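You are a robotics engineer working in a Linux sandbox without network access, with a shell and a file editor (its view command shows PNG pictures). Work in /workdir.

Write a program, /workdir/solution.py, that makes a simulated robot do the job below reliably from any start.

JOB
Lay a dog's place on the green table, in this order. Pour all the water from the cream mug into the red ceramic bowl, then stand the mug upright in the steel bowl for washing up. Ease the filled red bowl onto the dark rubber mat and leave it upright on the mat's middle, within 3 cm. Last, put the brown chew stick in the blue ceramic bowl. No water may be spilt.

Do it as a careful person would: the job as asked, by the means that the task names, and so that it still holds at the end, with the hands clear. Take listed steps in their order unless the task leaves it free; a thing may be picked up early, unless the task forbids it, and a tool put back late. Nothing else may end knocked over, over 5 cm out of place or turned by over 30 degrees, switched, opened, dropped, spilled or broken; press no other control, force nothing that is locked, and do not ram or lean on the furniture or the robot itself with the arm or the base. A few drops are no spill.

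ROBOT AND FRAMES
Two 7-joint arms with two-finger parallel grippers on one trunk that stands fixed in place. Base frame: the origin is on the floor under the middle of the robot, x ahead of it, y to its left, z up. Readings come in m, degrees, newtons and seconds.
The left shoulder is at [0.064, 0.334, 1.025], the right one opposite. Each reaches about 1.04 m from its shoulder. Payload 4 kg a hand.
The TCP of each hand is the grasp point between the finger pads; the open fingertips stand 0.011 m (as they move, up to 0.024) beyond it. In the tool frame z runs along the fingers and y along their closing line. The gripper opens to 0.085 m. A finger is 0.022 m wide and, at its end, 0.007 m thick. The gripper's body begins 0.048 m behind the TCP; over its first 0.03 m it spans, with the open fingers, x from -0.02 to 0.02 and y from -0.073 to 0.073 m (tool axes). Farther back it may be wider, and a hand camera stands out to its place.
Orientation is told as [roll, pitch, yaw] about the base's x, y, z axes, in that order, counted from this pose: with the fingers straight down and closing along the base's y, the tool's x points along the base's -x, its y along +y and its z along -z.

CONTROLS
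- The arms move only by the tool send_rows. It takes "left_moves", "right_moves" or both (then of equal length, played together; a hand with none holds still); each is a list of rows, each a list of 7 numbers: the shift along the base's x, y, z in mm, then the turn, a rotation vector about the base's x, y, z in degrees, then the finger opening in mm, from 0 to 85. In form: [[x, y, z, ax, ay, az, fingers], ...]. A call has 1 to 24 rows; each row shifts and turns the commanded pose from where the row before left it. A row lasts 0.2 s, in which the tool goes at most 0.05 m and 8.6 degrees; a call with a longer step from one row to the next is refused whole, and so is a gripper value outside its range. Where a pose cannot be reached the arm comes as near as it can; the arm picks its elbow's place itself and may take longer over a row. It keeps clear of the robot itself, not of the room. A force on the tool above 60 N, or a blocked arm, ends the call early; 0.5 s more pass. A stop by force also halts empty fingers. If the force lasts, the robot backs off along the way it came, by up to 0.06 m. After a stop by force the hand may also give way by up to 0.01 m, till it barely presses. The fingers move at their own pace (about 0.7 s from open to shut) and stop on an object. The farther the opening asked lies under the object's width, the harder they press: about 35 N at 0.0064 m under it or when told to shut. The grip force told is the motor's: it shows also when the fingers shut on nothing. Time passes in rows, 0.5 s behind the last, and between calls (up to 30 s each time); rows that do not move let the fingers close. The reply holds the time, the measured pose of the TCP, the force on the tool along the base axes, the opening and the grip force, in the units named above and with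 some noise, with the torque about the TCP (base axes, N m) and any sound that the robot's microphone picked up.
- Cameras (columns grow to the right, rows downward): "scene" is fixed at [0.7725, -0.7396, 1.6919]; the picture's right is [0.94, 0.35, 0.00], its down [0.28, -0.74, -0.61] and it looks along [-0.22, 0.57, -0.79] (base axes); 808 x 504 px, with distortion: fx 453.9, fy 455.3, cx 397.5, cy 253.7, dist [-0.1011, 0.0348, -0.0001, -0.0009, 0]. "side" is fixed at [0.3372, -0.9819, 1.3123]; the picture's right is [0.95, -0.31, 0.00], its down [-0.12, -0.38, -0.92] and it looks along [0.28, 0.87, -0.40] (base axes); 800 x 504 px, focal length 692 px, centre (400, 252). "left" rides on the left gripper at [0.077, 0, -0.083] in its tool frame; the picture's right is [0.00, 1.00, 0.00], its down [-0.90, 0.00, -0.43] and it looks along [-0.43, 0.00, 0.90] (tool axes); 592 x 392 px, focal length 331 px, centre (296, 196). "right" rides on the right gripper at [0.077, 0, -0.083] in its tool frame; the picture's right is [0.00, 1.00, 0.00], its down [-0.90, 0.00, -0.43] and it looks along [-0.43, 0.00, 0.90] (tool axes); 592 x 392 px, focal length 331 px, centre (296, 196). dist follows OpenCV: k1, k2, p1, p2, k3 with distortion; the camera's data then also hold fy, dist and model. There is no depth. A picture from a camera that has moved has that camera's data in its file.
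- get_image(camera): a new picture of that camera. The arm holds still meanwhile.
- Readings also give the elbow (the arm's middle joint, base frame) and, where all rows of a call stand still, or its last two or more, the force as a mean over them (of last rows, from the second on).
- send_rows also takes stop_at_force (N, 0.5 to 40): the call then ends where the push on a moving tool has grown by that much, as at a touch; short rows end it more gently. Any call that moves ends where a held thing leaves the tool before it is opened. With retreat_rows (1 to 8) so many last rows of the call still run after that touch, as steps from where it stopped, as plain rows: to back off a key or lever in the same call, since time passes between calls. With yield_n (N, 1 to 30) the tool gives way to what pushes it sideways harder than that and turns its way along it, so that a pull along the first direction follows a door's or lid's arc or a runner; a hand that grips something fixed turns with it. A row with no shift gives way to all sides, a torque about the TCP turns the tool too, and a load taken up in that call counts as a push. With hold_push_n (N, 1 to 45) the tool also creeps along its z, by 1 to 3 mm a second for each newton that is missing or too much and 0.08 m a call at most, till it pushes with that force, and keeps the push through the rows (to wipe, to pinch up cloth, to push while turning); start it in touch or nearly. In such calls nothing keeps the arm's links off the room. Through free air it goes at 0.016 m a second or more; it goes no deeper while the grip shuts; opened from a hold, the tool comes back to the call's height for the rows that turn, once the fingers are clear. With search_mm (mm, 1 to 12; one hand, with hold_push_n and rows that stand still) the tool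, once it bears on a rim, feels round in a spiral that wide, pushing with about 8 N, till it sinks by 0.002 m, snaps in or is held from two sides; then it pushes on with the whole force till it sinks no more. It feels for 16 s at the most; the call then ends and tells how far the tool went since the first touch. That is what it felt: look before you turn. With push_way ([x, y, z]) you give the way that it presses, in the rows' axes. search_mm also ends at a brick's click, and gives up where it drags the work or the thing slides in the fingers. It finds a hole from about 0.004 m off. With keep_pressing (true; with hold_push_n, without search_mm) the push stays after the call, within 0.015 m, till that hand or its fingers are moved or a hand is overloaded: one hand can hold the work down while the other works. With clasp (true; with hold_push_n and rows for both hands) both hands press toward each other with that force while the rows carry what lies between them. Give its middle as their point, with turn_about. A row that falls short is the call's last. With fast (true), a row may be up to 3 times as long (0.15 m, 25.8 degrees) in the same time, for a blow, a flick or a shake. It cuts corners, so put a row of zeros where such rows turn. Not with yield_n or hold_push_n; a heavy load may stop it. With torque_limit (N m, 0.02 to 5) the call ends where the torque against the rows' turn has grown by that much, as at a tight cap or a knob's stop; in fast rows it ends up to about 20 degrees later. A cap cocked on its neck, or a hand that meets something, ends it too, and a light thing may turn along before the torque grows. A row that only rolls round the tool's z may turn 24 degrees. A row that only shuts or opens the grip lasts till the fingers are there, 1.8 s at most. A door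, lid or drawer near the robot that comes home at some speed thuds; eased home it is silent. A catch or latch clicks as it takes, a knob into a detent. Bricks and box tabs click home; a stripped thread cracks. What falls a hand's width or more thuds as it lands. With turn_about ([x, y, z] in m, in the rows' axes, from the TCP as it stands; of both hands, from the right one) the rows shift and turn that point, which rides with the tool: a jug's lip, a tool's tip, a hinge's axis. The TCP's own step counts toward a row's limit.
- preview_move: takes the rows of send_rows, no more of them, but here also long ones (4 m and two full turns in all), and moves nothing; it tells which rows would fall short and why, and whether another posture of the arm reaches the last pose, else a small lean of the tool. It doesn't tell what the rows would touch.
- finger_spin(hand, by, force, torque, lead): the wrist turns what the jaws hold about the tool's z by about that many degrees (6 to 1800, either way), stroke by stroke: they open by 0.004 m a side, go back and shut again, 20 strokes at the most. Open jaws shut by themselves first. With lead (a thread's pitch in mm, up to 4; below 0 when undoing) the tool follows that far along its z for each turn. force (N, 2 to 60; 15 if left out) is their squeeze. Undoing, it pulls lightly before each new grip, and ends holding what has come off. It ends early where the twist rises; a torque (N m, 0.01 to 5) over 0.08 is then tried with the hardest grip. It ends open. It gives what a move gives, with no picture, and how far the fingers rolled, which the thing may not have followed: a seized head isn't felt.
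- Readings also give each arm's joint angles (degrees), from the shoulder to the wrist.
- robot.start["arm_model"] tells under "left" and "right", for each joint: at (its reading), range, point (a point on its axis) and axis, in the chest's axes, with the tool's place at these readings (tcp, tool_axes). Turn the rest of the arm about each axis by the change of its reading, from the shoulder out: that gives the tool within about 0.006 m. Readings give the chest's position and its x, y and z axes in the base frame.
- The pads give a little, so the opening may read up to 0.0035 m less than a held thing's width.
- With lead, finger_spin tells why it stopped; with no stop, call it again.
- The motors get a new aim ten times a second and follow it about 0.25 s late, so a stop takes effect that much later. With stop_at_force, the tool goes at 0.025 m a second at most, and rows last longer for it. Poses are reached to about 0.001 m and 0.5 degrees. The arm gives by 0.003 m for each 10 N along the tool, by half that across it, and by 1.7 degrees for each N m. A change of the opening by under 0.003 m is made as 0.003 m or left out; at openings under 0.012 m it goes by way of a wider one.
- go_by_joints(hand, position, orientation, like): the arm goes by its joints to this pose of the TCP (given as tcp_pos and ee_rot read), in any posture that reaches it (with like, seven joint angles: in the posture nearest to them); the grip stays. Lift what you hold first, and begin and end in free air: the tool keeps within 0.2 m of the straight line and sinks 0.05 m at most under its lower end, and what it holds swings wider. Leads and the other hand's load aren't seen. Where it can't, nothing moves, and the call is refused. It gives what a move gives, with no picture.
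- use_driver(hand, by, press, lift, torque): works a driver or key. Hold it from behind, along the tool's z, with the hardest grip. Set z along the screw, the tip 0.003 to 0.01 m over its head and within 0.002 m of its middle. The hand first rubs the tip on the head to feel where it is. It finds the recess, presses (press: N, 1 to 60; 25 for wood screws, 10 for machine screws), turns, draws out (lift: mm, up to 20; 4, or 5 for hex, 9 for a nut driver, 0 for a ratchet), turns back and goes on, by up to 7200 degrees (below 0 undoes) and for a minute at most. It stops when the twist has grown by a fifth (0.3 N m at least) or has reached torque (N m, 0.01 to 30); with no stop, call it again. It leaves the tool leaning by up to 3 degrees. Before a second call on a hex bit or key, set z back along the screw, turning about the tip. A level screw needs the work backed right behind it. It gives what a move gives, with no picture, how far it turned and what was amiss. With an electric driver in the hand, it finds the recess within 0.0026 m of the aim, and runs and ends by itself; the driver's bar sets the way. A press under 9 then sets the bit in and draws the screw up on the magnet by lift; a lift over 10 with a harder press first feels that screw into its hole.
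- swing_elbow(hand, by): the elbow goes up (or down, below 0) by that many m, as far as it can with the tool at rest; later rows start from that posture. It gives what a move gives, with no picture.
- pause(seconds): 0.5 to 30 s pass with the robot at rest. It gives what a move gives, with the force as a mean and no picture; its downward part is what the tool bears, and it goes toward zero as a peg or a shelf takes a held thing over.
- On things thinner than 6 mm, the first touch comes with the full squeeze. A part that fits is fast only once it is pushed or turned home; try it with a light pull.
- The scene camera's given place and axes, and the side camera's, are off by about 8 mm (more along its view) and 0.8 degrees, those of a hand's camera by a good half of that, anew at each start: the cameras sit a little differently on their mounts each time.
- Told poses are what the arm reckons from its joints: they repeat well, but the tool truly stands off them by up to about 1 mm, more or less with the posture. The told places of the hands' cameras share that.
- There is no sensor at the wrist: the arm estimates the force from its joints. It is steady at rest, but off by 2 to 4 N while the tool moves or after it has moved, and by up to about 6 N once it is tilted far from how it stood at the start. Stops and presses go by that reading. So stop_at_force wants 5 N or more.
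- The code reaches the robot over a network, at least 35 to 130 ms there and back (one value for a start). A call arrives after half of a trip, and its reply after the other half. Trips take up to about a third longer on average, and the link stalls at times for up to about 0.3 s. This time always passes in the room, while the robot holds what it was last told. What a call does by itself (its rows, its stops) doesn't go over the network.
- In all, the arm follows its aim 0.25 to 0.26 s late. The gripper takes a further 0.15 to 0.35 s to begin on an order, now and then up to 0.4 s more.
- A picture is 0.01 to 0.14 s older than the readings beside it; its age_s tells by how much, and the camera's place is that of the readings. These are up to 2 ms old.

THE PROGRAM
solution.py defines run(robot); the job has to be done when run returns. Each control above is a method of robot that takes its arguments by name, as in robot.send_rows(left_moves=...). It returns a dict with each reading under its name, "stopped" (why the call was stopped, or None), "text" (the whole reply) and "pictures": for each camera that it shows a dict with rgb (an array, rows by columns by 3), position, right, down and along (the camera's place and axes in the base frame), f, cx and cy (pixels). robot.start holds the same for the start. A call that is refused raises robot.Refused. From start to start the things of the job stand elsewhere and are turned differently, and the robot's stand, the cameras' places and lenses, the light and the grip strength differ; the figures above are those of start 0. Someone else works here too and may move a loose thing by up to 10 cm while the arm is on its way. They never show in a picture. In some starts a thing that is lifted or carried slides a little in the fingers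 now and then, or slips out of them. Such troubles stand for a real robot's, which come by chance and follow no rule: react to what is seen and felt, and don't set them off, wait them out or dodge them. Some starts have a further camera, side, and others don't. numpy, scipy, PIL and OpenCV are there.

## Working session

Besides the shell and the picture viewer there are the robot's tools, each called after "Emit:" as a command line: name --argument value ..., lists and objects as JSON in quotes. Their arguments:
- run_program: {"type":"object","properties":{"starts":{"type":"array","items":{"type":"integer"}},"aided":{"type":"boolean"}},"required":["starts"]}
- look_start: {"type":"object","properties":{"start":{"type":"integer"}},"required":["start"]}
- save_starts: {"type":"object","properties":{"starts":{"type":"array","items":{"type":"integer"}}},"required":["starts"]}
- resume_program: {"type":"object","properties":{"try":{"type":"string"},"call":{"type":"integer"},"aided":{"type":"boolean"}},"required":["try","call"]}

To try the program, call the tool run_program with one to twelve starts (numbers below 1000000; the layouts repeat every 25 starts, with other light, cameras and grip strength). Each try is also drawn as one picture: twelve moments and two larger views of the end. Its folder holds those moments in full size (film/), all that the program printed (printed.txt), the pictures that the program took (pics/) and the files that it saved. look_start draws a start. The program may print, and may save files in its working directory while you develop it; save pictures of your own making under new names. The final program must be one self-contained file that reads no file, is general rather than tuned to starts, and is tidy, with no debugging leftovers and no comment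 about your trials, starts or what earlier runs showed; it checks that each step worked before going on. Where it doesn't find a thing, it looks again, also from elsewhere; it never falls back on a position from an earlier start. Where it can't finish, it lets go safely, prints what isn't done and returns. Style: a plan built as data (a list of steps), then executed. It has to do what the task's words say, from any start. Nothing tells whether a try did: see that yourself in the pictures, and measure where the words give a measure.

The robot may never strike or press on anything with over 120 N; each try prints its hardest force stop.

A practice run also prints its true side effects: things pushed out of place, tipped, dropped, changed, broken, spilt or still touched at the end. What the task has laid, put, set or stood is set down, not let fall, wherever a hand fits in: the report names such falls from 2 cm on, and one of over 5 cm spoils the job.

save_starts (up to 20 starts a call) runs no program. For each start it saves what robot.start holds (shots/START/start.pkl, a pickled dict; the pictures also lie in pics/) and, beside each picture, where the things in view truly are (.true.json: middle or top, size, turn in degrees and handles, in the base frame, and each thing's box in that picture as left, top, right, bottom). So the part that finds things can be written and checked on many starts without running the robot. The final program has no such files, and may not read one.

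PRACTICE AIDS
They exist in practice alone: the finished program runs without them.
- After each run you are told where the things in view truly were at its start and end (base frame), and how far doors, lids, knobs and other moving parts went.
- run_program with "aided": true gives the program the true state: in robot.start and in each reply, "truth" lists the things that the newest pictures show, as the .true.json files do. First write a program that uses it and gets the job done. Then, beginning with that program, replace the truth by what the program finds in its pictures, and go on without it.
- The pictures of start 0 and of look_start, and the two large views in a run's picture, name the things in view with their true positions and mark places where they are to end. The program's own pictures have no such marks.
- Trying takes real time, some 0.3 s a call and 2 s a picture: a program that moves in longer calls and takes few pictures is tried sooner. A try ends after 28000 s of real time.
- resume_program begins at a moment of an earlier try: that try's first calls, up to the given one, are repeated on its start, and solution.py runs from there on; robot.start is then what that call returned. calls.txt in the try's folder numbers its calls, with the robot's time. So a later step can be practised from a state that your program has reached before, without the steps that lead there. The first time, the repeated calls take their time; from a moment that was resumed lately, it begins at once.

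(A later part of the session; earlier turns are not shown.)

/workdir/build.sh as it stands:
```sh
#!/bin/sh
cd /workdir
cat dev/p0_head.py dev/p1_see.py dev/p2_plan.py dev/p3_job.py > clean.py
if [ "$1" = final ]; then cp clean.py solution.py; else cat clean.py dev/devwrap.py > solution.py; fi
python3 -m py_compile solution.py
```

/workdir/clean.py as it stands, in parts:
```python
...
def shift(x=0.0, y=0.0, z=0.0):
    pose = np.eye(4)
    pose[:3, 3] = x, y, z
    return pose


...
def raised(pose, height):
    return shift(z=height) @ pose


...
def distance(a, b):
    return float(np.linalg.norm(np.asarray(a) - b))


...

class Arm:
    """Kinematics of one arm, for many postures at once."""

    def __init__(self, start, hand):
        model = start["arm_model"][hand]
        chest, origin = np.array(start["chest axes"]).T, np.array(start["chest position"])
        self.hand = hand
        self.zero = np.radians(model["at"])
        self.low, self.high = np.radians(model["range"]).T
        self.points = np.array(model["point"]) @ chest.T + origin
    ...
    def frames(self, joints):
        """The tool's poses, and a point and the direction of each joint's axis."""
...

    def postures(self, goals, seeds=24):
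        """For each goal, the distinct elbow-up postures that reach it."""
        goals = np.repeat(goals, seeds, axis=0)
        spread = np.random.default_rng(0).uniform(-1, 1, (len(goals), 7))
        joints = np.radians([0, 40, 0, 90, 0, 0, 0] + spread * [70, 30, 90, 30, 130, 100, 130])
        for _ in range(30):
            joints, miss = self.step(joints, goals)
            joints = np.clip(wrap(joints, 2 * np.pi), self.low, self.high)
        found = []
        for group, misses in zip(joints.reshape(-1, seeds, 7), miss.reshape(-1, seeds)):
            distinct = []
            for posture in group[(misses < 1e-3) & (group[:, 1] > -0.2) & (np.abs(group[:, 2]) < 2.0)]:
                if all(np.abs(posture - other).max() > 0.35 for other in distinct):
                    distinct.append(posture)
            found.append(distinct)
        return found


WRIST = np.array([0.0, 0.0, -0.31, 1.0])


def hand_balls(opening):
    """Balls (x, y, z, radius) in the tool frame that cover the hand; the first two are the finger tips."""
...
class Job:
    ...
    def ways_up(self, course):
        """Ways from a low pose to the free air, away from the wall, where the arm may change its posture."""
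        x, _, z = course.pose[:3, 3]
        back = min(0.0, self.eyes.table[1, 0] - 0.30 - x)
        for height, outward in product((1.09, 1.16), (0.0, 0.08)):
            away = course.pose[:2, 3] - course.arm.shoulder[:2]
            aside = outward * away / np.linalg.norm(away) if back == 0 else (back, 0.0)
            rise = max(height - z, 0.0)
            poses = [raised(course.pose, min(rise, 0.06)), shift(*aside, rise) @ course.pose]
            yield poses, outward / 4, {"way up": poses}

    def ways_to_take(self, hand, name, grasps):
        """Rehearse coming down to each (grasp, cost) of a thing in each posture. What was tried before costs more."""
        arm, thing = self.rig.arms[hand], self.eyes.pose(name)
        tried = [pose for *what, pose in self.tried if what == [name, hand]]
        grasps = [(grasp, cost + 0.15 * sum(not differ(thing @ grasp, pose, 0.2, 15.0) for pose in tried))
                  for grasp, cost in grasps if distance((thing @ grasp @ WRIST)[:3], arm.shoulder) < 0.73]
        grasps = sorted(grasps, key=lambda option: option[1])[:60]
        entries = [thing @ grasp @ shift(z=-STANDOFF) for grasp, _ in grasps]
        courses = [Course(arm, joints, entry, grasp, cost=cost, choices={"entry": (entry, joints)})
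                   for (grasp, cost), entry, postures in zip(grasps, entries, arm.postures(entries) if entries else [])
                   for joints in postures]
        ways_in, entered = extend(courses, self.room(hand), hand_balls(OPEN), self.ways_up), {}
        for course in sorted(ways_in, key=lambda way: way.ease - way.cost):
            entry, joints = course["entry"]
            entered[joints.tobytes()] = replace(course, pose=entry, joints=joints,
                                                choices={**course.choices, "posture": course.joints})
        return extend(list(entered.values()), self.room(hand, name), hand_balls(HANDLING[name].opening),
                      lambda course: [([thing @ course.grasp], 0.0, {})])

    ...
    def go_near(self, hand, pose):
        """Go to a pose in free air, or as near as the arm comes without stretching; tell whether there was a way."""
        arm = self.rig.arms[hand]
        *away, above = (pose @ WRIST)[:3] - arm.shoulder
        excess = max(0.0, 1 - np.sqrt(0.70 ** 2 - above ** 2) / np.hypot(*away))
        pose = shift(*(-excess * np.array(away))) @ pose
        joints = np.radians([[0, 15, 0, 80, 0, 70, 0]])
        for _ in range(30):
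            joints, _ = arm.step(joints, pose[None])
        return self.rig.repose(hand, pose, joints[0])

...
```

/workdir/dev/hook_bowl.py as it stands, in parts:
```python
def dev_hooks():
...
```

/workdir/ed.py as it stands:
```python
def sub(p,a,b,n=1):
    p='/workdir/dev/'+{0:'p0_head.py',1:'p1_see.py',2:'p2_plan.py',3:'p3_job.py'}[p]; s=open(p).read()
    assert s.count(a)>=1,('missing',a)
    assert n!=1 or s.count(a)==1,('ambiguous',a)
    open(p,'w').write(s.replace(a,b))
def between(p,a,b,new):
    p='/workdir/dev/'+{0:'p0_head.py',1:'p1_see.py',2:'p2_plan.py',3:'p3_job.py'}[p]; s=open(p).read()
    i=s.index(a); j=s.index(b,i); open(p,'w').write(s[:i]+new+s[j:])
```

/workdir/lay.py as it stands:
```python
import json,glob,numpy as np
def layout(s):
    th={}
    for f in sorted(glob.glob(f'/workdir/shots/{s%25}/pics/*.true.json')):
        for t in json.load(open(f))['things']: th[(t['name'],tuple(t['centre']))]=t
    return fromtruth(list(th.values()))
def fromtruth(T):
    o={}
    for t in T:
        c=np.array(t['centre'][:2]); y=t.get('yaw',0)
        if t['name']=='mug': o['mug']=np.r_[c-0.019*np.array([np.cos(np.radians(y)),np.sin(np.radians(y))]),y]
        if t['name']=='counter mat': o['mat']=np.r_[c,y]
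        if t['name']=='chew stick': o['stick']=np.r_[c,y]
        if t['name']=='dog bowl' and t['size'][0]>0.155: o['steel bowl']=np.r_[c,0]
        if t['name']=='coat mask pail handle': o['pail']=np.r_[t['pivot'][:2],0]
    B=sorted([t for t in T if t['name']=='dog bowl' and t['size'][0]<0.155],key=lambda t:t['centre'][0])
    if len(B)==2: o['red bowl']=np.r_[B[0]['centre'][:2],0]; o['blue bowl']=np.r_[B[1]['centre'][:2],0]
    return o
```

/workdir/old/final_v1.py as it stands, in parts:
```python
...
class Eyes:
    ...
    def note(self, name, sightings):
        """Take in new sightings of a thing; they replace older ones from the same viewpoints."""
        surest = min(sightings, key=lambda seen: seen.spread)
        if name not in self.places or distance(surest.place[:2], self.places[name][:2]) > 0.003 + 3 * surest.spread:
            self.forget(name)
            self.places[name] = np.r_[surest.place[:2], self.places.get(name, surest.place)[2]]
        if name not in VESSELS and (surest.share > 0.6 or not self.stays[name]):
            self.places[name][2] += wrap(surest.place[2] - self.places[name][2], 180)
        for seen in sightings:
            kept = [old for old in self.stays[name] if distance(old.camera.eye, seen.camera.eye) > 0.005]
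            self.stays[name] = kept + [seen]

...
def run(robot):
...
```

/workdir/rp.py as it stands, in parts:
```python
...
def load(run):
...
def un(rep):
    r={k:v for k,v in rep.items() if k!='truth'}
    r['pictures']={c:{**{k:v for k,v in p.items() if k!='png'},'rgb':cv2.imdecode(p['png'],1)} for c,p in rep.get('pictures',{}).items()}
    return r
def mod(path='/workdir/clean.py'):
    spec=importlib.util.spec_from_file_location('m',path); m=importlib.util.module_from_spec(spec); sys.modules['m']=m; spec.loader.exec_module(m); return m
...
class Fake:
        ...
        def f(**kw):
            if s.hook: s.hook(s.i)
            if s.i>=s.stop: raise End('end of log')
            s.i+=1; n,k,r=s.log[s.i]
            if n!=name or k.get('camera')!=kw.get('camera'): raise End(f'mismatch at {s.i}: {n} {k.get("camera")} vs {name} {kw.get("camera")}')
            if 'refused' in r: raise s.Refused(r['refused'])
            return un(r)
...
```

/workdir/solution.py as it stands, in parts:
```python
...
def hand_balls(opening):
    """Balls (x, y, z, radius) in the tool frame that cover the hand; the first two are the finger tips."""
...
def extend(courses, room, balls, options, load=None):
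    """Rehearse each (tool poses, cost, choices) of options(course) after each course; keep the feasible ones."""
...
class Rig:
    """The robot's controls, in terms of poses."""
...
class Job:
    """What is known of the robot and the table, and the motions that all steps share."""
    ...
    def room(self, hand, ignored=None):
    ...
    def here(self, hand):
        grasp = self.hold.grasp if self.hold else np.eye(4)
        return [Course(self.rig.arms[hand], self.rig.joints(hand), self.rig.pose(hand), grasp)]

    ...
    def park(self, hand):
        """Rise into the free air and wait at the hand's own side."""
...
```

```bash
cd /workdir && python3 - <<'E'
from ed import *
sub(2,'''    def postures(self, goals, seeds=24):''','''    def drawn_in(self, pose):
        """The pose, drawn toward the shoulder as far as it takes to keep the elbow bent."""
        *away, above = (pose @ WRIST)[:3] - self.shoulder
        excess = max(0.0, 1 - np.sqrt(max(EASY_REACH ** 2 - above ** 2, 0.0)) / np.hypot(*away))
        return shift(*(-excess * np.array(away))) @ pose

    def postures(self, goals, seeds=24):''')
sub(2,'''WRIST = np.array([0.0, 0.0, -0.31, 1.0])


''','')
sub(2,'''class Arm:
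''','''WRIST = np.array([0.0, 0.0, -0.31, 1.0])    # in the tool frame
EASY_REACH, FULL_REACH = 0.70, 0.73         # from the shoulder to the wrist


class Arm:
''')
sub(3,'''arm.shoulder) < 0.73]''','''arm.shoulder) < FULL_REACH]''')
sub(3,'''        *away, above = (pose @ WRIST)[:3] - arm.shoulder
        excess = max(0.0, 1 - np.sqrt(0.70 ** 2 - above ** 2) / np.hypot(*away))
        pose = shift(*(-excess * np.array(away))) @ pose
        joints = np.radians([[0, 15, 0, 80, 0, 70, 0]])
''','''        pose, joints = arm.drawn_in(pose), np.radians([[0, 15, 0, 80, 0, 70, 0]])
''')
sub(3,'''            poses = [raised(course.pose, min(rise, 0.06)), shift(*aside, rise) @ course.pose]
''','''            poses = [course.arm.drawn_in(step @ course.pose) for step in (shift(z=min(rise, 0.06)), shift(*aside, rise))]
''')
E
./build.sh; awk 'length > 120 {print FNR": "$0}' clean.py; ls dev; python3 - <<'E'
from rp import *
m=mod(); L=load('25_45'); st=un(L[0][2]); arm=m.Arm(st,'right')
for j4 in (2,10,13,20,30,35,40,50):
    q=np.radians([[16.7,71.9,-73.2,j4,68.1,92.3,5.2]]); T,_,_=arm.frames(q); print(j4, round(m.distance((T[0]@m.WRIST)[:3],arm.shoulder),4))
E
```

```text
1124:             poses = [course.arm.drawn_in(step @ course.pose) for step in (shift(z=min(rise, 0.06)), shift(*aside, rise))]
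base.py
devwrap.py
e1.py
e2.py
e3.py
elib.py
hook_bowl.py
hook_drop.py
hook_pour.py
kin.py
p0_head.py
p1_see.py
p2_plan.py
p3_job.py
2 0.733
10 0.7299
13 0.7279
20 0.7212
30 0.7072
35 0.6982
40 0.6878
50 0.6634
```

```bash
cd /workdir && python3 - <<'E'
from ed import *
sub(3,'''            poses = [course.arm.drawn_in(step @ course.pose) for step in (shift(z=min(rise, 0.06)), shift(*aside, rise))]
''','''            steps = shift(z=min(rise, 0.06)), shift(*aside, rise)
            poses = [course.arm.drawn_in(step @ course.pose) for step in steps]
''')
E
./build.sh; cat dev/hook_bowl.py; python3 - <<'E'
import pickle,numpy as np,collections
R=pickle.load(open('/workdir/v/notes.pkl','rb'))
G=collections.defaultdict(list)
for r in R: G[(r[2]=='mat', 'hand' if r[3] in('left','right') else r[3], r[4]<0.45)].append(r)
for k,v in sorted(G.items()):
    e=np.array([r[6] for r in v]); s=np.array([r[5] for r in v])
    print('mat' if k[0] else 'other',k[1],'weak' if k[2] else 'strong',len(v),'err',np.percentile(e,[50,90,100]).round(1),'spread',np.percentile(s,[10,50,90]).round(1))
for r in R:
    if r[6]>5.5: print(r)
E
```

```text
def dev_hooks():
    import os
    start = int(os.getcwd().split('start')[-1].split('_')[0].split('/')[0])
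    leg, slide = {0: (1, 17), 1: (2, 17), 2: (3, 17), 3: (2, 15), 4: (4, 17), 5: (3, 15), 6: (6, 17), 7: (1, 13)}[start % 8]
    del PLAN[4]
    del PLAN[1:3]
    count = [0]
    _bring = Job.bring
    def bring(job, poses, target=None, **kw):
        if target == "mat":
            count[0] += 1
            if count[0] == leg:
                rig, hand = job.rig, job.hold.hand
                here = rig.pose(hand)
                rest = (17 - slide) / 1000
                if rest: rig.move(hand, [raised(here, -0.017)], 0.02)
                rig.grip(hand, 0.012)
                if rest: rig.move(hand, [raised(here, -rest)], 0.02)
                rig.grip(hand, 0.0)
                if rest: rig.move(hand, [here], 0.02)
                print('  EMULATED slip of %d mm before leg %d, width %.4f' % (slide, leg, rig.width(hand)))
        return _bring(job, poses, target, **kw)
    Job.bring = bring
other hand strong 262 err [1.6 3.8 4.8] spread [0.2 0.4 0.6]
other hand weak 51 err [2.  4.6 6.3] spread [0.6 1.  1.1]
other scene strong 26 err [2.2 4.3 6.1] spread [0.7 1.  1.6]
other scene weak 3 err [ 3.5 11.6 13.6] spread [2.2 2.7 2.9]
other side strong 2 err [2.4 2.6 2.7] spread [1.  1.3 1.5]
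mat hand weak 23 err [1.9 2.8 5. ] spread [1.  1.5 1.6]
mat scene strong 68 err [2.  3.4 5.2] spread [1.2 1.5 2. ]
mat scene weak 59 err [ 2.3  4.8 17.6] spread [1.7 2.5 3.8]
mat side strong 11 err [2.8 3.5 3.9] spread [0.9 1.2 2. ]
mat side weak 8 err [3.2 6.3 7.3] spread [2.3 2.6 3.9]
('25_48', 50, 'steel bowl', 'scene', np.float64(0.54), np.float64(1.6), 6.0, 1.0, 1.0, False)
('25_48', 81, 'red bowl', 'scene', np.float64(0.31), np.float64(2.95), 13.6, 1.3, 13.6, True)
('25_48', 106, 'red bowl', 'scene', np.float64(0.56), np.float64(1.65), 6.1, 2.1, 2.1, False)
('25_48', 184, 'blue bowl', 'right', np.float64(0.29), np.float64(1.11), 5.8, 2.4, 2.6, False)
('25_1001', 102, 'mat', 'side', np.float64(0.41), np.float64(2.74), 5.7, 1.4, 1.4, False)
('25_1001', 106, 'mat', 'side', np.float64(0.41), np.float64(2.73), 7.3, 1.4, 1.4, False)
('25_1001', 110, 'mat', 'side', np.float64(0.36), np.float64(2.31), 5.9, 1.4, 1.4, False)
('25_1003', 158, 'blue bowl', 'right', np.float64(0.33), np.float64(1.12), 6.3, 1.7, 1.8, False)
('25_1018', 93, 'mat', 'scene', np.float64(0.32), np.float64(3.46), 6.1, 0.7, 0.7, False)
('25_1018', 96, 'mat', 'scene', np.float64(0.34), np.float64(3.51), 6.0, 0.7, 0.7, False)
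('24_21', 109, 'mat', 'scene', np.float64(0.43), np.float64(2.16), 6.7, 0.4, 0.5, False)
('24_21', 116, 'mat', 'scene', np.float64(0.36), np.float64(18.01), 17.6, 0.5, 0.4, False)
```

```bash
cd /workdir && sed 's/> 0.003 + 3 \* surest.spread/> 0.003 + 5 * surest.spread/' old/final_v1.py > v/v1b.py && diff old/final_v1.py v/v1b.py; cat > rep20.py <<'E'
from rp import *
import os
def go(a):
    tag,path=a
    src=open(path).read()+open('/workdir/dev/hook_bowl.py').read(); open(f'/tmp/m_{os.getpid()}.py','w').write(src)
    m=mod(f'/tmp/m_{os.getpid()}.py'); L=load(tag); f=Fake(L); out=[]
    m.print=lambda *a: out.append(f'[{f.i}]'+a[0][:50]) if a[0].startswith(('  set','giv','the')) else None
    if tag.startswith('20_'):
        os.chdir('/workdir/runs/020_start'+tag[3:]); m.dev_hooks()
    try: m.run(f)
    except End as e: out.append(str(e))
    return tag,path[-10:],out
if __name__=='__main__':
    from multiprocessing import Pool
    for r in Pool(2).map(go,[(t,p) for t in sys.argv[1:] for p in ('/workdir/old/final_v1.py','/workdir/v/v1b.py')],1): print(*r)
E
OMP_NUM_THREADS=1 python3 rep20.py 20_32 20_33 20_34 20_35 20_36 20_37 20_38 20_39 25_48
```

```text
605c605
<         if name not in self.places or distance(surest.place[:2], self.places[name][:2]) > 0.003 + 3 * surest.spread:
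---
>         if name not in self.places or distance(surest.place[:2], self.places[name][:2]) > 0.003 + 5 * surest.spread:
20_32 inal_v1.py ['[33]  setback: the red bowl is sliding out of the fing', 'mismatch at 34: get_image scene vs send_rows None']
20_32 r/v/v1b.py ['[33]  setback: the red bowl is sliding out of the fing', 'mismatch at 34: get_image scene vs send_rows None']
20_33 inal_v1.py ['[22]  setback: the red bowl has been moved', '[60]  setback: the red bowl is sliding out of the fing', 'mismatch at 61: get_image scene vs send_rows None']
20_33 r/v/v1b.py ['[22]  setback: the red bowl has been moved', '[60]  setback: the red bowl is sliding out of the fing', 'mismatch at 61: get_image scene vs send_rows None']
20_34 inal_v1.py ['[31]  setback: the left hand fell short of its goal', 'mismatch at 32: get_image left vs send_rows None']
20_34 r/v/v1b.py ['[31]  setback: the left hand fell short of its goal', 'mismatch at 32: get_image left vs send_rows None']
20_35 inal_v1.py ['[39]  setback: the red bowl is sliding out of the fing', 'mismatch at 40: get_image scene vs send_rows None']
20_35 r/v/v1b.py ['[39]  setback: the red bowl is sliding out of the fing', 'mismatch at 40: get_image scene vs send_rows None']
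20_36 inal_v1.py ['[42]  setback: the red bowl is sliding out of the fing', '[76]  setback: the left hand fell short of its goal', 'mismatch at 77: get_image left vs send_rows None']
20_36 r/v/v1b.py ['[42]  setback: the red bowl is sliding out of the fing', '[76]  setback: the left hand fell short of its goal', 'mismatch at 77: get_image left vs send_rows None']
20_37 inal_v1.py ['[42]  setback: the red bowl is sliding out of the fing', 'mismatch at 43: get_image scene vs send_rows None']
20_37 r/v/v1b.py ['[42]  setback: the red bowl is sliding out of the fing', 'mismatch at 43: get_image scene vs send_rows None']
20_38 inal_v1.py ['[48]  setback: the red bowl is sliding out of the fing', 'mismatch at 49: get_image scene vs send_rows None']
20_38 r/v/v1b.py ['[48]  setback: the red bowl is sliding out of the fing', 'mismatch at 49: get_image scene vs send_rows None']
20_39 inal_v1.py ['[39]  setback: the left hand fell short of its goal', 'mismatch at 40: get_image left vs send_rows None']
20_39 r/v/v1b.py ['[39]  setback: the left hand fell short of its goal', 'mismatch at 40: get_image left vs send_rows None']
25_48 inal_v1.py ['[82]  setback: the red bowl has been moved', "[205]the dog's place is laid"]
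25_48 r/v/v1b.py ['mismatch at 84: go_by_joints None vs send_rows None']
```

```bash
cd /workdir && python3 - <<'E'
from ed import *
sub(1,'> 0.003 + 3 * surest.spread','> 0.003 + 5 * surest.spread')
E
./build.sh final && cat >> solution.py <<'E'


def run(robot):
    robot.start['pictures'] = {c: robot.get_image(camera=c)['pictures'][c] for c in ('scene', 'side', 'left', 'right')}
    _call = Rig.call
    def call(self, control, **kw):
        r = _call(self, control, **kw)
        print(control, r['right_tcp_pos'], r['right_joint angles'], r.get('stopped')); return r
    Rig.call = call
    job = Job(robot); job.rig.asked['right'] = 0.032
    print(job.eyes.table, [(c.ease, c['way up'][0][:3, 3]) for c in extend(job.here('right'), job.room('right'), hand_balls(0.032), job.ways_up)])
    job.park('right')
E
```

```text
(no output)
```

Emit:
resume_program --try "026_start9011" --call 202 --aided true

```text
start 9011: the program ran to its end; ended at 408 s after 7 calls; force stops 0; side effects: none; picture: runs/028_start9011/film.png
truly, at the start (base frame, m): mug middle [0.426, -0.039, 0.847], turned 0.0 degrees; dog bowl middle [0.597, -0.163, 0.822], turned -84.0 degrees; dog bowl middle [0.73, 0.16, 0.824], turned 180.0 degrees; counter mat middle [0.51, 0.14, 0.801], turned -90.0 degrees; chew stick middle [0.752, -0.194, 0.807], turned -115.0 degrees; dog bowl middle [0.779, -0.018, 0.822], turned -174.0 degrees; coat mask pail handle middle [0.579, 0.335, 0.937], turned to 42.3 degrees (shut -100.0, open 100.0); coat mask pail middle [0.565, 0.37, 0.856], turned -158.0 degrees
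truly, at the end (base frame, m): mug middle [0.745, 0.159, 0.851], turned -1.0 degrees; dog bowl middle [0.512, 0.14, 0.824], turned -87.0 degrees; dog bowl middle [0.73, 0.16, 0.824], turned 180.0 degrees; counter mat middle [0.51, 0.14, 0.801], turned -90.0 degrees; chew stick middle [0.778, -0.019, 0.824], turned -145.0 degrees; dog bowl middle [0.78, -0.018, 0.822], turned -174.0 degrees; bath front flap middle [0.328, -0.641, 0.801], turned to -0.0 degrees (shut 0.0, open 88.0); coat mask pail handle middle [0.579, 0.335, 0.937], turned to 42.3 degrees (shut -100.0, open 100.0)
truly, parts that move: coat mask pail handle turns from -100 (shut) to 100 (open) degrees: 42.3 at the start, 42.3 to 42.3 on the way, 42.3 at the end; coat balm pail handle turns from -100 (shut) to 100 (open) degrees: 100 at the start, 100 to 100 on the way, 100 at the end; bath front flap turns from 0 (shut) to 88 (open) degrees: -0 at the start, -0 to -0 on the way, -0 at the end
[[ 0.382 -0.263]
 [ 0.933  0.178]] [(np.float64(0.7449999999999997), array([ 0.70232988, -0.05574806,  0.9999    ])), (np.float64(0.7449999999999997), array([ 0.70232988, -0.05574806,  0.9999    ])), (np.float64(0.5693761677459299), array([ 0.70232988, -0.05574806,  0.9999    ])), (np.float64(0.5693761677459299), array([ 0.70232988, -0.05574806,  0.9999    ]))]
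send_rows [0.6327, -0.0338, 1.0902] [7.5, 54.8, -81.5, 39.4, 63.0, 100.1, -14.1] None
go_by_joints [0.2997, -0.5189, 1.2204] [-23.2, -6.1, 18.8, 80.7, -4.6, 97.6, 41.1] None
send_rows [0.2996, -0.5188, 1.2204] [-23.3, -6.1, 18.8, 80.7, -4.6, 97.7, 41.1] None
```

```bash
cd /workdir && ./build.sh final && cp solution.py old/final_v2.py && diff old/final_v1.py solution.py; tail -22 solution.py
```

```text
605c605
<         if name not in self.places or distance(surest.place[:2], self.places[name][:2]) > 0.003 + 3 * surest.spread:
---
>         if name not in self.places or distance(surest.place[:2], self.places[name][:2]) > 0.003 + 5 * surest.spread:
695a696,699
> WRIST = np.array([0.0, 0.0, -0.31, 1.0])    # in the tool frame
> EASY_REACH, FULL_REACH = 0.70, 0.73         # from the shoulder to the wrist
> 
> 
739a744,749
>     def drawn_in(self, pose):
>         """The pose, drawn toward the shoulder as far as it takes to keep the elbow bent."""
>         *away, above = (pose @ WRIST)[:3] - self.shoulder
>         excess = max(0.0, 1 - np.sqrt(max(EASY_REACH ** 2 - above ** 2, 0.0)) / np.hypot(*away))
>         return shift(*(-excess * np.array(away))) @ pose
> 
758,760d767
< WRIST = np.array([0.0, 0.0, -0.31, 1.0])
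< 
< 
1117c1124,1125
<             poses = [raised(course.pose, min(rise, 0.06)), shift(*aside, rise) @ course.pose]
---
>             steps = shift(z=min(rise, 0.06)), shift(*aside, rise)
>             poses = [course.arm.drawn_in(step @ course.pose) for step in steps]
1125c1133
<                   for grasp, cost in grasps if distance((thing @ grasp @ WRIST)[:3], arm.shoulder) < 0.73]
---
>                   for grasp, cost in grasps if distance((thing @ grasp @ WRIST)[:3], arm.shoulder) < FULL_REACH]
1162,1165c1170
<         *away, above = (pose @ WRIST)[:3] - arm.shoulder
<         excess = max(0.0, 1 - np.sqrt(0.70 ** 2 - above ** 2) / np.hypot(*away))
<         pose = shift(*(-excess * np.array(away))) @ pose
<         joints = np.radians([[0, 15, 0, 80, 0, 70, 0]])
---
>         pose, joints = arm.drawn_in(pose), np.radians([[0, 15, 0, 80, 0, 70, 0]])
            print(f"  setback: {setback}")
            if not (job.hold and isinstance(setback, Moved)):
                job.surveyed = False


def let_go_safely(job):
    for _ in range(3):
        try:
            return job.clear_hands()
        except Setback as setback:
            print(f"  setback: {setback}")


def run(robot):
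    job = Job(robot)
    try:
        execute(PLAN, job)
        print("the dog's place is laid")
    except Exception as reason:     # whatever stops the job, nothing may be left in the hands
        let_go_safely(job)
        print(f"giving up: {reason}")
        print("not done: " + "; ".join(step.name for step in PLAN[1:] if not step.done(job)))
```

Emit:
run_program --starts '[20011,20101,20203,20306,20409,20512,20615,20717,20818,20920,21022,21124]' --aided false

```text
start 20011: the program ran to its end; ended at 329 s after 185 calls; force stops 0; side effects: none; picture: runs/029_start20011/film.png
truly, at the start (base frame, m): mug middle [0.426, -0.039, 0.847], turned 0.0 degrees; dog bowl middle [0.597, -0.163, 0.822], turned -84.0 degrees; dog bowl middle [0.73, 0.16, 0.824], turned -180.0 degrees; counter mat middle [0.51, 0.14, 0.801], turned -90.0 degrees; chew stick middle [0.752, -0.194, 0.807], turned -115.0 degrees; dog bowl middle [0.779, -0.018, 0.822], turned -174.0 degrees; coat mask pail handle middle [0.579, 0.335, 0.937], turned to 42.3 degrees (shut -100.0, open 100.0); coat mask pail middle [0.565, 0.37, 0.856], turned -158.0 degrees; folding grooming table middle [0.648, 0.16, 0.4], turned -180.0 degrees
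truly, at the end (base frame, m): mug middle [0.743, 0.153, 0.851], turned -30.0 degrees; dog bowl middle [0.512, 0.141, 0.824], turned -78.0 degrees; dog bowl middle [0.73, 0.16, 0.824], turned -180.0 degrees; counter mat middle [0.51, 0.14, 0.801], turned -90.0 degrees; chew stick middle [0.778, -0.018, 0.824], turned -145.0 degrees; dog bowl middle [0.78, -0.018, 0.822], turned -174.0 degrees; bath front flap middle [0.328, -0.641, 0.801], turned to -0.0 degrees (shut 0.0, open 88.0); coat mask pail handle middle [0.579, 0.335, 0.937], turned to 42.3 degrees (shut -100.0, open 100.0)
truly, parts that move: coat mask pail handle turns from -100 (shut) to 100 (open) degrees: 42.3 at the start, 42.3 to 42.3 on the way, 42.3 at the end; bath front flap turns from 0 (shut) to 88 (open) degrees: -0 at the start, -0 to -0 on the way, -0 at the end; coat balm pail handle turns from -100 (shut) to 100 (open) degrees: 100 at the start, 100 to 100 on the way, 100 at the end
look over the table with the hands clear
pour the water into the red bowl
stand the mug in the steel bowl
look over the table with the hands clear
ease the red bowl onto the mat
look over the table with the hands clear
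put the stick in the blue bowl
look over the table with the hands clear
the dog's place is laid

start 20101: the program ran to its end; ended at 340 s after 181 calls; force stops 0; side effects: none; picture: runs/029_start20101/film.png
truly, at the start (base frame, m): mug middle [0.406, -0.036, 0.847], turned -85.0 degrees; dog bowl middle [0.589, -0.088, 0.822], turned -56.0 degrees; dog bowl middle [0.705, 0.19, 0.824], turned 180.0 degrees; counter mat middle [0.485, 0.17, 0.801], turned -90.0 degrees; chew stick middle [0.832, -0.172, 0.807], turned 65.0 degrees; dog bowl middle [0.822, -0.014, 0.822], turned 96.0 degrees; coat mask pail handle middle [0.554, 0.365, 0.937], turned to 42.3 degrees (shut -100.0, open 100.0)
truly, at the end (base frame, m): mug middle [0.707, 0.175, 0.851], turned -85.0 degrees; dog bowl middle [0.487, 0.168, 0.824], turned -53.0 degrees; dog bowl middle [0.705, 0.19, 0.824], turned 180.0 degrees; counter mat middle [0.485, 0.17, 0.801], turned -90.0 degrees; chew stick middle [0.823, -0.014, 0.824], turned 67.0 degrees; dog bowl middle [0.822, -0.014, 0.822], turned 96.0 degrees; coat mask pail handle middle [0.554, 0.365, 0.937], turned to 42.3 degrees (shut -100.0, open 100.0); bath front flap middle [0.378, -0.541, 0.801], turned to -0.0 degrees (shut 0.0, open 88.0)
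truly, parts that move: coat mask pail handle turns from -100 (shut) to 100 (open) degrees: 42.3 at the start, 42.3 to 42.3 on the way, 42.3 at the end; bath front flap turns from 0 (shut) to 88 (open) degrees: -0 at the start, -0 to -0 on the way, -0 at the end; coat balm pail handle turns from -100 (shut) to 100 (open) degrees: 100 at the start, 100 to 100 on the way, 100 at the end
look over the table with the hands clear
pour the water into the red bowl
stand the mug in the steel bowl
look over the table with the hands clear
ease the red bowl onto the mat
look over the table with the hands clear
put the stick in the blue bowl
look over the table with the hands clear
the dog's place is laid

start 20203: the program ran to its end; ended at 344 s after 178 calls; force stops 0; side effects: none; picture: runs/029_start20203/film.png
truly, at the start (base frame, m): mug middle [0.482, -0.279, 0.847], turned 21.0 degrees; dog bowl middle [0.67, -0.201, 0.822], turned 180.0 degrees; dog bowl middle [0.821, 0.044, 0.824], turned 5.0 degrees; counter mat middle [0.56, 0.029, 0.801], turned -90.0 degrees; chew stick middle [0.876, -0.269, 0.807], turned 2.0 degrees; dog bowl middle [0.857, -0.144, 0.822], turned -174.0 degrees; coat mask pail handle middle [0.629, 0.224, 0.937], turned to 42.3 degrees (shut -100.0, open 100.0); coat mask pail middle [0.615, 0.259, 0.856], turned -158.0 degrees
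truly, at the end (base frame, m): mug middle [0.834, 0.048, 0.851], turned 20.0 degrees; dog bowl middle [0.562, 0.028, 0.824], turned 179.0 degrees; dog bowl middle [0.821, 0.044, 0.824], turned 5.0 degrees; counter mat middle [0.56, 0.029, 0.801], turned -90.0 degrees; chew stick middle [0.858, -0.145, 0.824], turned 2.0 degrees; dog bowl middle [0.858, -0.144, 0.822], turned -174.0 degrees; bath front flap middle [0.378, -0.591, 0.801], turned to -0.0 degrees (shut 0.0, open 88.0)
truly, parts that move: coat mask pail handle turns from -100 (shut) to 100 (open) degrees: 42.3 at the start, 42.3 to 42.3 on the way, 42.3 at the end; bath front flap turns from 0 (shut) to 88 (open) degrees: -0 at the start, -0 to -0 on the way, -0 at the end; coat balm pail handle turns from -100 (shut) to 100 (open) degrees: 100 at the start, 100 to 100 on the way, 100 at the end
look over the table with the hands clear
pour the water into the red bowl
stand the mug in the steel bowl
look over the table with the hands clear
ease the red bowl onto the mat
look over the table with the hands clear
put the stick in the blue bowl
look over the table with the hands clear
the dog's place is laid

start 20306: the program ran to its end; ended at 428 s after 201 calls; force stops 0; side effects: none; picture: runs/029_start20306/film.png
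truly, at the start (base frame, m): mug middle [0.5, -0.267, 0.847], turned 150.0 degrees; dog bowl middle [0.67, -0.176, 0.822], turned 180.0 degrees; dog bowl middle [0.78, 0.074, 0.824], turned 180.0 degrees; counter mat middle [0.56, 0.054, 0.801], turned -90.0 degrees; chew stick middle [0.9, -0.276, 0.807], turned -140.0 degrees; dog bowl middle [0.888, -0.134, 0.822], turned 96.0 degrees; coat mask pail handle middle [0.629, 0.249, 0.937], turned to 42.3 degrees (shut -100.0, open 100.0); bath front flap middle [0.378, -0.541, 0.801], turned to -0.0 degrees (shut 0.0, open 88.0)
truly, at the end (base frame, m): mug middle [0.769, 0.08, 0.851], turned 150.0 degrees; dog bowl middle [0.559, 0.057, 0.824], turned -180.0 degrees; dog bowl middle [0.78, 0.074, 0.824], turned 180.0 degrees; counter mat middle [0.56, 0.054, 0.801], turned -90.0 degrees; chew stick middle [0.892, -0.135, 0.824], turned -155.0 degrees; dog bowl middle [0.891, -0.133, 0.822], turned 97.0 degrees; bath front flap middle [0.378, -0.541, 0.801], turned to -0.0 degrees (shut 0.0, open 88.0)
truly, parts that move: coat mask pail handle turns from -100 (shut) to 100 (open) degrees: 42.3 at the start, 42.3 to 42.3 on the way, 42.3 at the end; bath front flap turns from 0 (shut) to 88 (open) degrees: -0 at the start, -0 to -0 on the way, -0 at the end; coat balm pail handle turns from -100 (shut) to 100 (open) degrees: 100 at the start, 100 to 100 on the way, 100 at the end
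look over the table with the hands clear
pour the water into the red bowl
stand the mug in the steel bowl
look over the table with the hands clear
ease the red bowl onto the mat
look over the table with the hands clear
put the stick in the blue bowl
  setback: the stick has been moved
look over the table with the hands clear
put the stick in the blue bowl
look over the table with the hands clear
the dog's place is laid

start 20409: the program ran to its end; ended at 335 s after 180 calls; force stops 0; side effects: none; picture: runs/029_start20409/film.png
truly, at the start (base frame, m): mug middle [0.458, -0.093, 0.847], turned 148.0 degrees; dog bowl middle [0.62, -0.061, 0.822], turned 180.0 degrees; dog bowl middle [0.73, 0.189, 0.824], turned 180.0 degrees; counter mat middle [0.51, 0.169, 0.801], turned -90.0 degrees; chew stick middle [0.819, -0.149, 0.807], turned 16.0 degrees; dog bowl middle [0.8, 0.019, 0.822], turned 180.0 degrees; coat mask pail handle middle [0.579, 0.364, 0.937], turned to 42.3 degrees (shut -100.0, open 100.0); coat mask pail middle [0.565, 0.399, 0.856], turned -158.0 degrees
truly, at the end (base frame, m): mug middle [0.72, 0.195, 0.851], turned 148.0 degrees; dog bowl middle [0.509, 0.171, 0.824], turned 175.0 degrees; dog bowl middle [0.73, 0.189, 0.824], turned 180.0 degrees; counter mat middle [0.51, 0.169, 0.801], turned -90.0 degrees; chew stick middle [0.799, 0.02, 0.824], turned 16.0 degrees; dog bowl middle [0.8, 0.019, 0.822], turned -180.0 degrees; bath front flap middle [0.328, -0.591, 0.801], turned to -0.0 degrees (shut 0.0, open 88.0); coat mask pail handle middle [0.579, 0.364, 0.937], turned to 42.3 degrees (shut -100.0, open 100.0)
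truly, parts that move: coat mask pail handle turns from -100 (shut) to 100 (open) degrees: 42.3 at the start, 42.3 to 42.3 on the way, 42.3 at the end; bath front flap turns from 0 (shut) to 88 (open) degrees: -0 at the start, -0 to -0 on the way, -0 at the end; coat balm pail handle turns from -100 (shut) to 100 (open) degrees: 100 at the start, 100 to 100 on the way, 100 at the end
look over the table with the hands clear
pour the water into the red bowl
stand the mug in the steel bowl
look over the table with the hands clear
ease the red bowl onto the mat
look over the table with the hands clear
put the stick in the blue bowl
look over the table with the hands clear
the dog's place is laid

start 20512: the program ran to its end; ended at 337 s after 176 calls; force stops 0; side effects: none; picture: runs/029_start20512/film.png
truly, at the start (base frame, m): mug middle [0.375, -0.043, 0.847], turned 179.0 degrees; dog bowl middle [0.56, -0.06, 0.822], turned -180.0 degrees; dog bowl middle [0.67, 0.19, 0.824], turned -180.0 degrees; counter mat middle [0.416, 0.159, 0.801], turned -7.0 degrees; chew stick middle [0.748, -0.145, 0.807], turned -89.0 degrees; dog bowl middle [0.74, 0.02, 0.822], turned -180.0 degrees; coat mask pail handle middle [0.519, 0.365, 0.937], turned to 42.3 degrees (shut -100.0, open 100.0); coat mask pail middle [0.505, 0.4, 0.856], turned -158.0 degrees
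truly, at the end (base frame, m): mug middle [0.66, 0.19, 0.851], turned 179.0 degrees; dog bowl middle [0.417, 0.159, 0.824], turned 175.0 degrees; dog bowl middle [0.67, 0.19, 0.824], turned -180.0 degrees; counter mat middle [0.416, 0.159, 0.801], turned -7.0 degrees; chew stick middle [0.741, 0.019, 0.824], turned -89.0 degrees; dog bowl middle [0.74, 0.02, 0.822], turned -180.0 degrees; coat mask pail handle middle [0.519, 0.365, 0.937], turned to 42.3 degrees (shut -100.0, open 100.0); bath front flap middle [0.328, -0.541, 0.801], turned to -0.0 degrees (shut 0.0, open 88.0); coat mask pail middle [0.505, 0.4, 0.856], turned -158.0 degrees
truly, parts that move: coat mask pail handle turns from -100 (shut) to 100 (open) degrees: 42.3 at the start, 42.3 to 42.3 on the way, 42.3 at the end; bath front flap turns from 0 (shut) to 88 (open) degrees: -0 at the start, -0 to -0 on the way, -0 at the end; coat balm pail handle turns from -100 (shut) to 100 (open) degrees: 100 at the start, 100 to 100 on the way, 100 at the end
look over the table with the hands clear
pour the water into the red bowl
stand the mug in the steel bowl
look over the table with the hands clear
ease the red bowl onto the mat
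look over the table with the hands clear
put the stick in the blue bowl
look over the table with the hands clear
the dog's place is laid

start 20615: the program ran to its end; ended at 440 s after 221 calls; force stops 0; side effects: none; picture: runs/029_start20615/film.png
truly, at the start (base frame, m): mug middle [0.46, -0.317, 0.847], turned -101.0 degrees; dog bowl middle [0.62, -0.191, 0.822], turned 180.0 degrees; dog bowl middle [0.73, 0.059, 0.824], turned 180.0 degrees; counter mat middle [0.51, 0.039, 0.801], turned -90.0 degrees; chew stick middle [0.768, -0.315, 0.807], turned -112.0 degrees; dog bowl middle [0.8, -0.111, 0.822], turned 180.0 degrees; coat mask pail handle middle [0.579, 0.234, 0.937], turned to 42.3 degrees (shut -100.0, open 100.0); coat mask pail middle [0.565, 0.269, 0.856], turned -158.0 degrees; folding grooming table middle [0.648, 0.059, 0.4], turned 180.0 degrees
truly, at the end (base frame, m): mug middle [0.744, 0.058, 0.851], turned -11.0 degrees; dog bowl middle [0.512, 0.039, 0.824], turned -175.0 degrees; dog bowl middle [0.73, 0.059, 0.824], turned 180.0 degrees; counter mat middle [0.51, 0.039, 0.801], turned -90.0 degrees; chew stick middle [0.802, -0.111, 0.824], turned -112.0 degrees; dog bowl middle [0.8, -0.111, 0.822], turned 180.0 degrees; bath front flap middle [0.328, -0.641, 0.801], turned to -0.0 degrees (shut 0.0, open 88.0)
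truly, parts that move: coat mask pail handle turns from -100 (shut) to 100 (open) degrees: 42.3 at the start, 42.3 to 42.3 on the way, 42.3 at the end; bath front flap turns from 0 (shut) to 88 (open) degrees: -0 at the start, -0 to -0 on the way, -0 at the end; coat balm pail handle turns from -100 (shut) to 100 (open) degrees: 100 at the start, 100 to 100 on the way, 100 at the end
look over the table with the hands clear
pour the water into the red bowl
stand the mug in the steel bowl
look over the table with the hands clear
ease the red bowl onto the mat
  setback: the red bowl no longer hangs free
look over the table with the hands clear
ease the red bowl onto the mat
look over the table with the hands clear
put the stick in the blue bowl
look over the table with the hands clear
the dog's place is laid

start 20717: the program ran to its end; ended at 346 s after 185 calls; force stops 0; side effects: none; picture: runs/029_start20717/film.png
truly, at the start (base frame, m): mug middle [0.455, -0.156, 0.847], turned -101.0 degrees; dog bowl middle [0.61, -0.12, 0.822], turned -92.0 degrees; dog bowl middle [0.73, 0.17, 0.824], turned 180.0 degrees; counter mat middle [0.51, 0.15, 0.801], turned -90.0 degrees; chew stick middle [0.848, -0.188, 0.807], turned 143.0 degrees; dog bowl middle [0.826, -0.035, 0.822], turned 18.0 degrees; coat mask pail handle middle [0.579, 0.345, 0.937], turned to 42.3 degrees (shut -100.0, open 100.0)
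truly, at the end (base frame, m): mug middle [0.73, 0.156, 0.851], turned -86.0 degrees; dog bowl middle [0.51, 0.148, 0.824], turned -94.0 degrees; dog bowl middle [0.73, 0.17, 0.824], turned 180.0 degrees; counter mat middle [0.51, 0.15, 0.801], turned -90.0 degrees; chew stick middle [0.758, -0.002, 0.824], turned 158.0 degrees; dog bowl middle [0.759, 0.001, 0.822], turned 20.0 degrees; coat mask pail handle middle [0.579, 0.345, 0.937], turned to 42.3 degrees (shut -100.0, open 100.0); bath front flap middle [0.328, -0.641, 0.801], turned to -0.0 degrees (shut 0.0, open 88.0)
truly, parts that move: coat mask pail handle turns from -100 (shut) to 100 (open) degrees: 42.3 at the start, 42.3 to 42.3 on the way, 42.3 at the end; bath front flap turns from 0 (shut) to 88 (open) degrees: -0 at the start, -0 to -0 on the way, -0 at the end; coat balm pail handle turns from -100 (shut) to 100 (open) degrees: 100 at the start, 100 to 100 on the way, 100 at the end
look over the table with the hands clear
pour the water into the red bowl
stand the mug in the steel bowl
look over the table with the hands clear
ease the red bowl onto the mat
look over the table with the hands clear
put the stick in the blue bowl
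  setback: the blue bowl has been moved
put the stick in the blue bowl
look over the table with the hands clear
the dog's place is laid

start 20818: the program ran to its end; ended at 424 s after 210 calls; force stops 0; side effects: none; picture: runs/029_start20818/film.png
truly, at the start (base frame, m): mug middle [0.384, -0.18, 0.847], turned 180.0 degrees; dog bowl middle [0.544, -0.246, 0.822], turned -93.0 degrees; dog bowl middle [0.682, 0.09, 0.824], turned -180.0 degrees; counter mat middle [0.462, 0.07, 0.801], turned -90.0 degrees; chew stick middle [0.659, -0.066, 0.807], turned -89.0 degrees; dog bowl middle [0.787, -0.112, 0.822], turned -108.0 degrees; coat mask pail handle middle [0.531, 0.265, 0.937], turned to 42.3 degrees (shut -100.0, open 100.0); coat mask pail middle [0.517, 0.3, 0.856], turned -158.0 degrees; folding grooming table middle [0.6, 0.09, 0.4], turned -180.0 degrees; coat balm pail handle middle [0.823, 0.255, 0.904], turned to 100.0 degrees (shut -100.0, open 100.0)
truly, at the end (base frame, m): mug middle [0.67, 0.09, 0.851], turned -175.0 degrees; dog bowl middle [0.465, 0.071, 0.824], turned -86.0 degrees; dog bowl middle [0.682, 0.09, 0.824], turned 180.0 degrees; counter mat middle [0.462, 0.07, 0.801], turned -90.0 degrees; chew stick middle [0.788, -0.113, 0.824], turned -119.0 degrees; dog bowl middle [0.787, -0.112, 0.822], turned -108.0 degrees; bath front flap middle [0.328, -0.641, 0.801], turned to -0.0 degrees (shut 0.0, open 88.0); coat mask pail handle middle [0.531, 0.265, 0.937], turned to 42.3 degrees (shut -100.0, open 100.0)
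truly, parts that move: coat mask pail handle turns from -100 (shut) to 100 (open) degrees: 42.3 at the start, 42.3 to 42.3 on the way, 42.3 at the end; coat balm pail handle turns from -100 (shut) to 100 (open) degrees: 100 at the start, 100 to 100 on the way, 100 at the end; bath front flap turns from 0 (shut) to 88 (open) degrees: -0 at the start, -0 to -0 on the way, -0 at the end
look over the table with the hands clear
pour the water into the red bowl
  setback: stopped in row 6 (left hand): the held thing left the tool; the commanded pose is now the measured one
look over the table with the hands clear
pour the water into the red bowl
stand the mug in the steel bowl
look over the table with the hands clear
ease the red bowl onto the mat
look over the table with the hands clear
put the stick in the blue bowl
look over the table with the hands clear
the dog's place is laid

start 20920: the program ran to its end; ended at 362 s after 191 calls; force stops 0; side effects: none; picture: runs/029_start20920/film.png
truly, at the start (base frame, m): mug middle [0.457, -0.168, 0.847], turned 103.0 degrees; dog bowl middle [0.616, -0.146, 0.822], turned -176.0 degrees; dog bowl middle [0.728, 0.136, 0.824], turned 81.0 degrees; counter mat middle [0.508, 0.088, 0.801], turned -85.0 degrees; chew stick middle [0.79, -0.198, 0.807], turned 178.0 degrees; dog bowl middle [0.839, -0.073, 0.822], turned -89.0 degrees; coat mask pail handle middle [0.593, 0.315, 0.937], turned to 42.3 degrees (shut -100.0, open 100.0)
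truly, at the end (base frame, m): mug middle [0.728, 0.148, 0.851], turned 99.0 degrees; dog bowl middle [0.507, 0.088, 0.824], turned -173.0 degrees; dog bowl middle [0.728, 0.136, 0.824], turned 81.0 degrees; counter mat middle [0.508, 0.088, 0.801], turned -85.0 degrees; chew stick middle [0.839, -0.073, 0.824], turned 178.0 degrees; dog bowl middle [0.839, -0.073, 0.822], turned -89.0 degrees; shampoo bottle middle [0.19, -0.675, 0.876], turned 180.0 degrees; lid middle [0.015, -0.68, 0.928], turned 180.0 degrees
truly, parts that move: coat mask pail handle turns from -100 (shut) to 100 (open) degrees: 42.3 at the start, 42.3 to 42.3 on the way, 42.3 at the end; coat balm pail handle turns from -100 (shut) to 100 (open) degrees: 100 at the start, 100 to 100 on the way, 100 at the end; bath front flap turns from 0 (shut) to 88 (open) degrees: -0 at the start, -0 to -0 on the way, -0 at the end
look over the table with the hands clear
pour the water into the red bowl
  setback: no way was found to take the mug to where it belongs
look over the table with the hands clear
pour the water into the red bowl
stand the mug in the steel bowl
look over the table with the hands clear
ease the red bowl onto the mat
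look over the table with the hands clear
put the stick in the blue bowl
look over the table with the hands clear
the dog's place is laid

start 21022: the program ran to its end; ended at 490 s after 249 calls; force stops 0; side effects: none; picture: runs/029_start21022/film.png
truly, at the start (base frame, m): mug middle [0.424, -0.306, 0.847], turned -81.0 degrees; dog bowl middle [0.63, -0.308, 0.822], turned 175.0 degrees; dog bowl middle [0.73, -0.012, 0.824], turned 180.0 degrees; counter mat middle [0.51, -0.032, 0.801], turned -90.0 degrees; chew stick middle [0.81, -0.358, 0.807], turned -52.0 degrees; dog bowl middle [0.8, -0.182, 0.822], turned 180.0 degrees; bath front flap middle [0.328, -0.591, 0.801], turned to -0.0 degrees (shut 0.0, open 88.0); coat mask pail handle middle [0.579, 0.163, 0.937], turned to 42.3 degrees (shut -100.0, open 100.0)
truly, at the end (base frame, m): mug middle [0.726, -0.025, 0.851], turned -116.0 degrees; dog bowl middle [0.509, -0.031, 0.824], turned 160.0 degrees; dog bowl middle [0.73, -0.012, 0.824], turned 180.0 degrees; counter mat middle [0.51, -0.032, 0.801], turned -90.0 degrees; chew stick middle [0.8, -0.181, 0.825], turned -22.0 degrees; dog bowl middle [0.8, -0.182, 0.822], turned 180.0 degrees; bath front flap middle [0.328, -0.591, 0.801], turned to -0.0 degrees (shut 0.0, open 88.0)
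truly, parts that move: bath front flap turns from 0 (shut) to 88 (open) degrees: -0 at the start, -0 to -0 on the way, -0 at the end; coat mask pail handle turns from -100 (shut) to 100 (open) degrees: 42.3 at the start, 42.3 to 42.3 on the way, 42.3 at the end; coat balm pail handle turns from -100 (shut) to 100 (open) degrees: 100 at the start, 100 to 100 on the way, 100 at the end
look over the table with the hands clear
pour the water into the red bowl
  setback: stopped in row 7 (right hand): the held thing left the tool; the commanded pose is now the measured one
look over the table with the hands clear
pour the water into the red bowl
stand the mug in the steel bowl
look over the table with the hands clear
ease the red bowl onto the mat
  setback: the red bowl is sliding out of the fingers
look over the table with the hands clear
ease the red bowl onto the mat
look over the table with the hands clear
put the stick in the blue bowl
look over the table with the hands clear
the dog's place is laid

start 21124: the program ran to its end; ended at 409 s after 208 calls; force stops 0; side effects: none; picture: runs/029_start21124/film.png
truly, at the start (base frame, m): mug middle [0.432, -0.127, 0.847], turned 167.0 degrees; dog bowl middle [0.62, -0.167, 0.822], turned 180.0 degrees; dog bowl middle [0.773, 0.086, 0.824], turned -92.0 degrees; counter mat middle [0.512, 0.045, 0.801], turned -175.0 degrees; chew stick middle [0.837, -0.288, 0.807], turned 151.0 degrees; dog bowl middle [0.844, -0.11, 0.822], turned -14.0 degrees; coat mask pail handle middle [0.579, 0.258, 0.937], turned to 42.3 degrees (shut -100.0, open 100.0); coat mask pail middle [0.565, 0.293, 0.856], turned -158.0 degrees
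truly, at the end (base frame, m): mug middle [0.764, 0.086, 0.851], turned 169.0 degrees; dog bowl middle [0.51, 0.048, 0.824], turned -174.0 degrees; dog bowl middle [0.773, 0.086, 0.824], turned -92.0 degrees; counter mat middle [0.512, 0.045, 0.801], turned -175.0 degrees; chew stick middle [0.844, -0.111, 0.824], turned 167.0 degrees; dog bowl middle [0.844, -0.11, 0.822], turned -14.0 degrees; bath front flap middle [0.328, -0.591, 0.801], turned to -0.0 degrees (shut 0.0, open 88.0)
truly, parts that move: coat mask pail handle turns from -100 (shut) to 100 (open) degrees: 42.3 at the start, 42.3 to 42.3 on the way, 42.3 at the end; bath front flap turns from 0 (shut) to 88 (open) degrees: -0 at the start, -0 to -0 on the way, -0 at the end; coat balm pail handle turns from -100 (shut) to 100 (open) degrees: 100 at the start, 100 to 100 on the way, 100 at the end
look over the table with the hands clear
pour the water into the red bowl
stand the mug in the steel bowl
look over the table with the hands clear
ease the red bowl onto the mat
  setback: the red bowl is sliding out of the fingers
look over the table with the hands clear
ease the red bowl onto the mat
look over the table with the hands clear
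put the stick in the blue bowl
look over the table with the hands clear
the dog's place is laid
```

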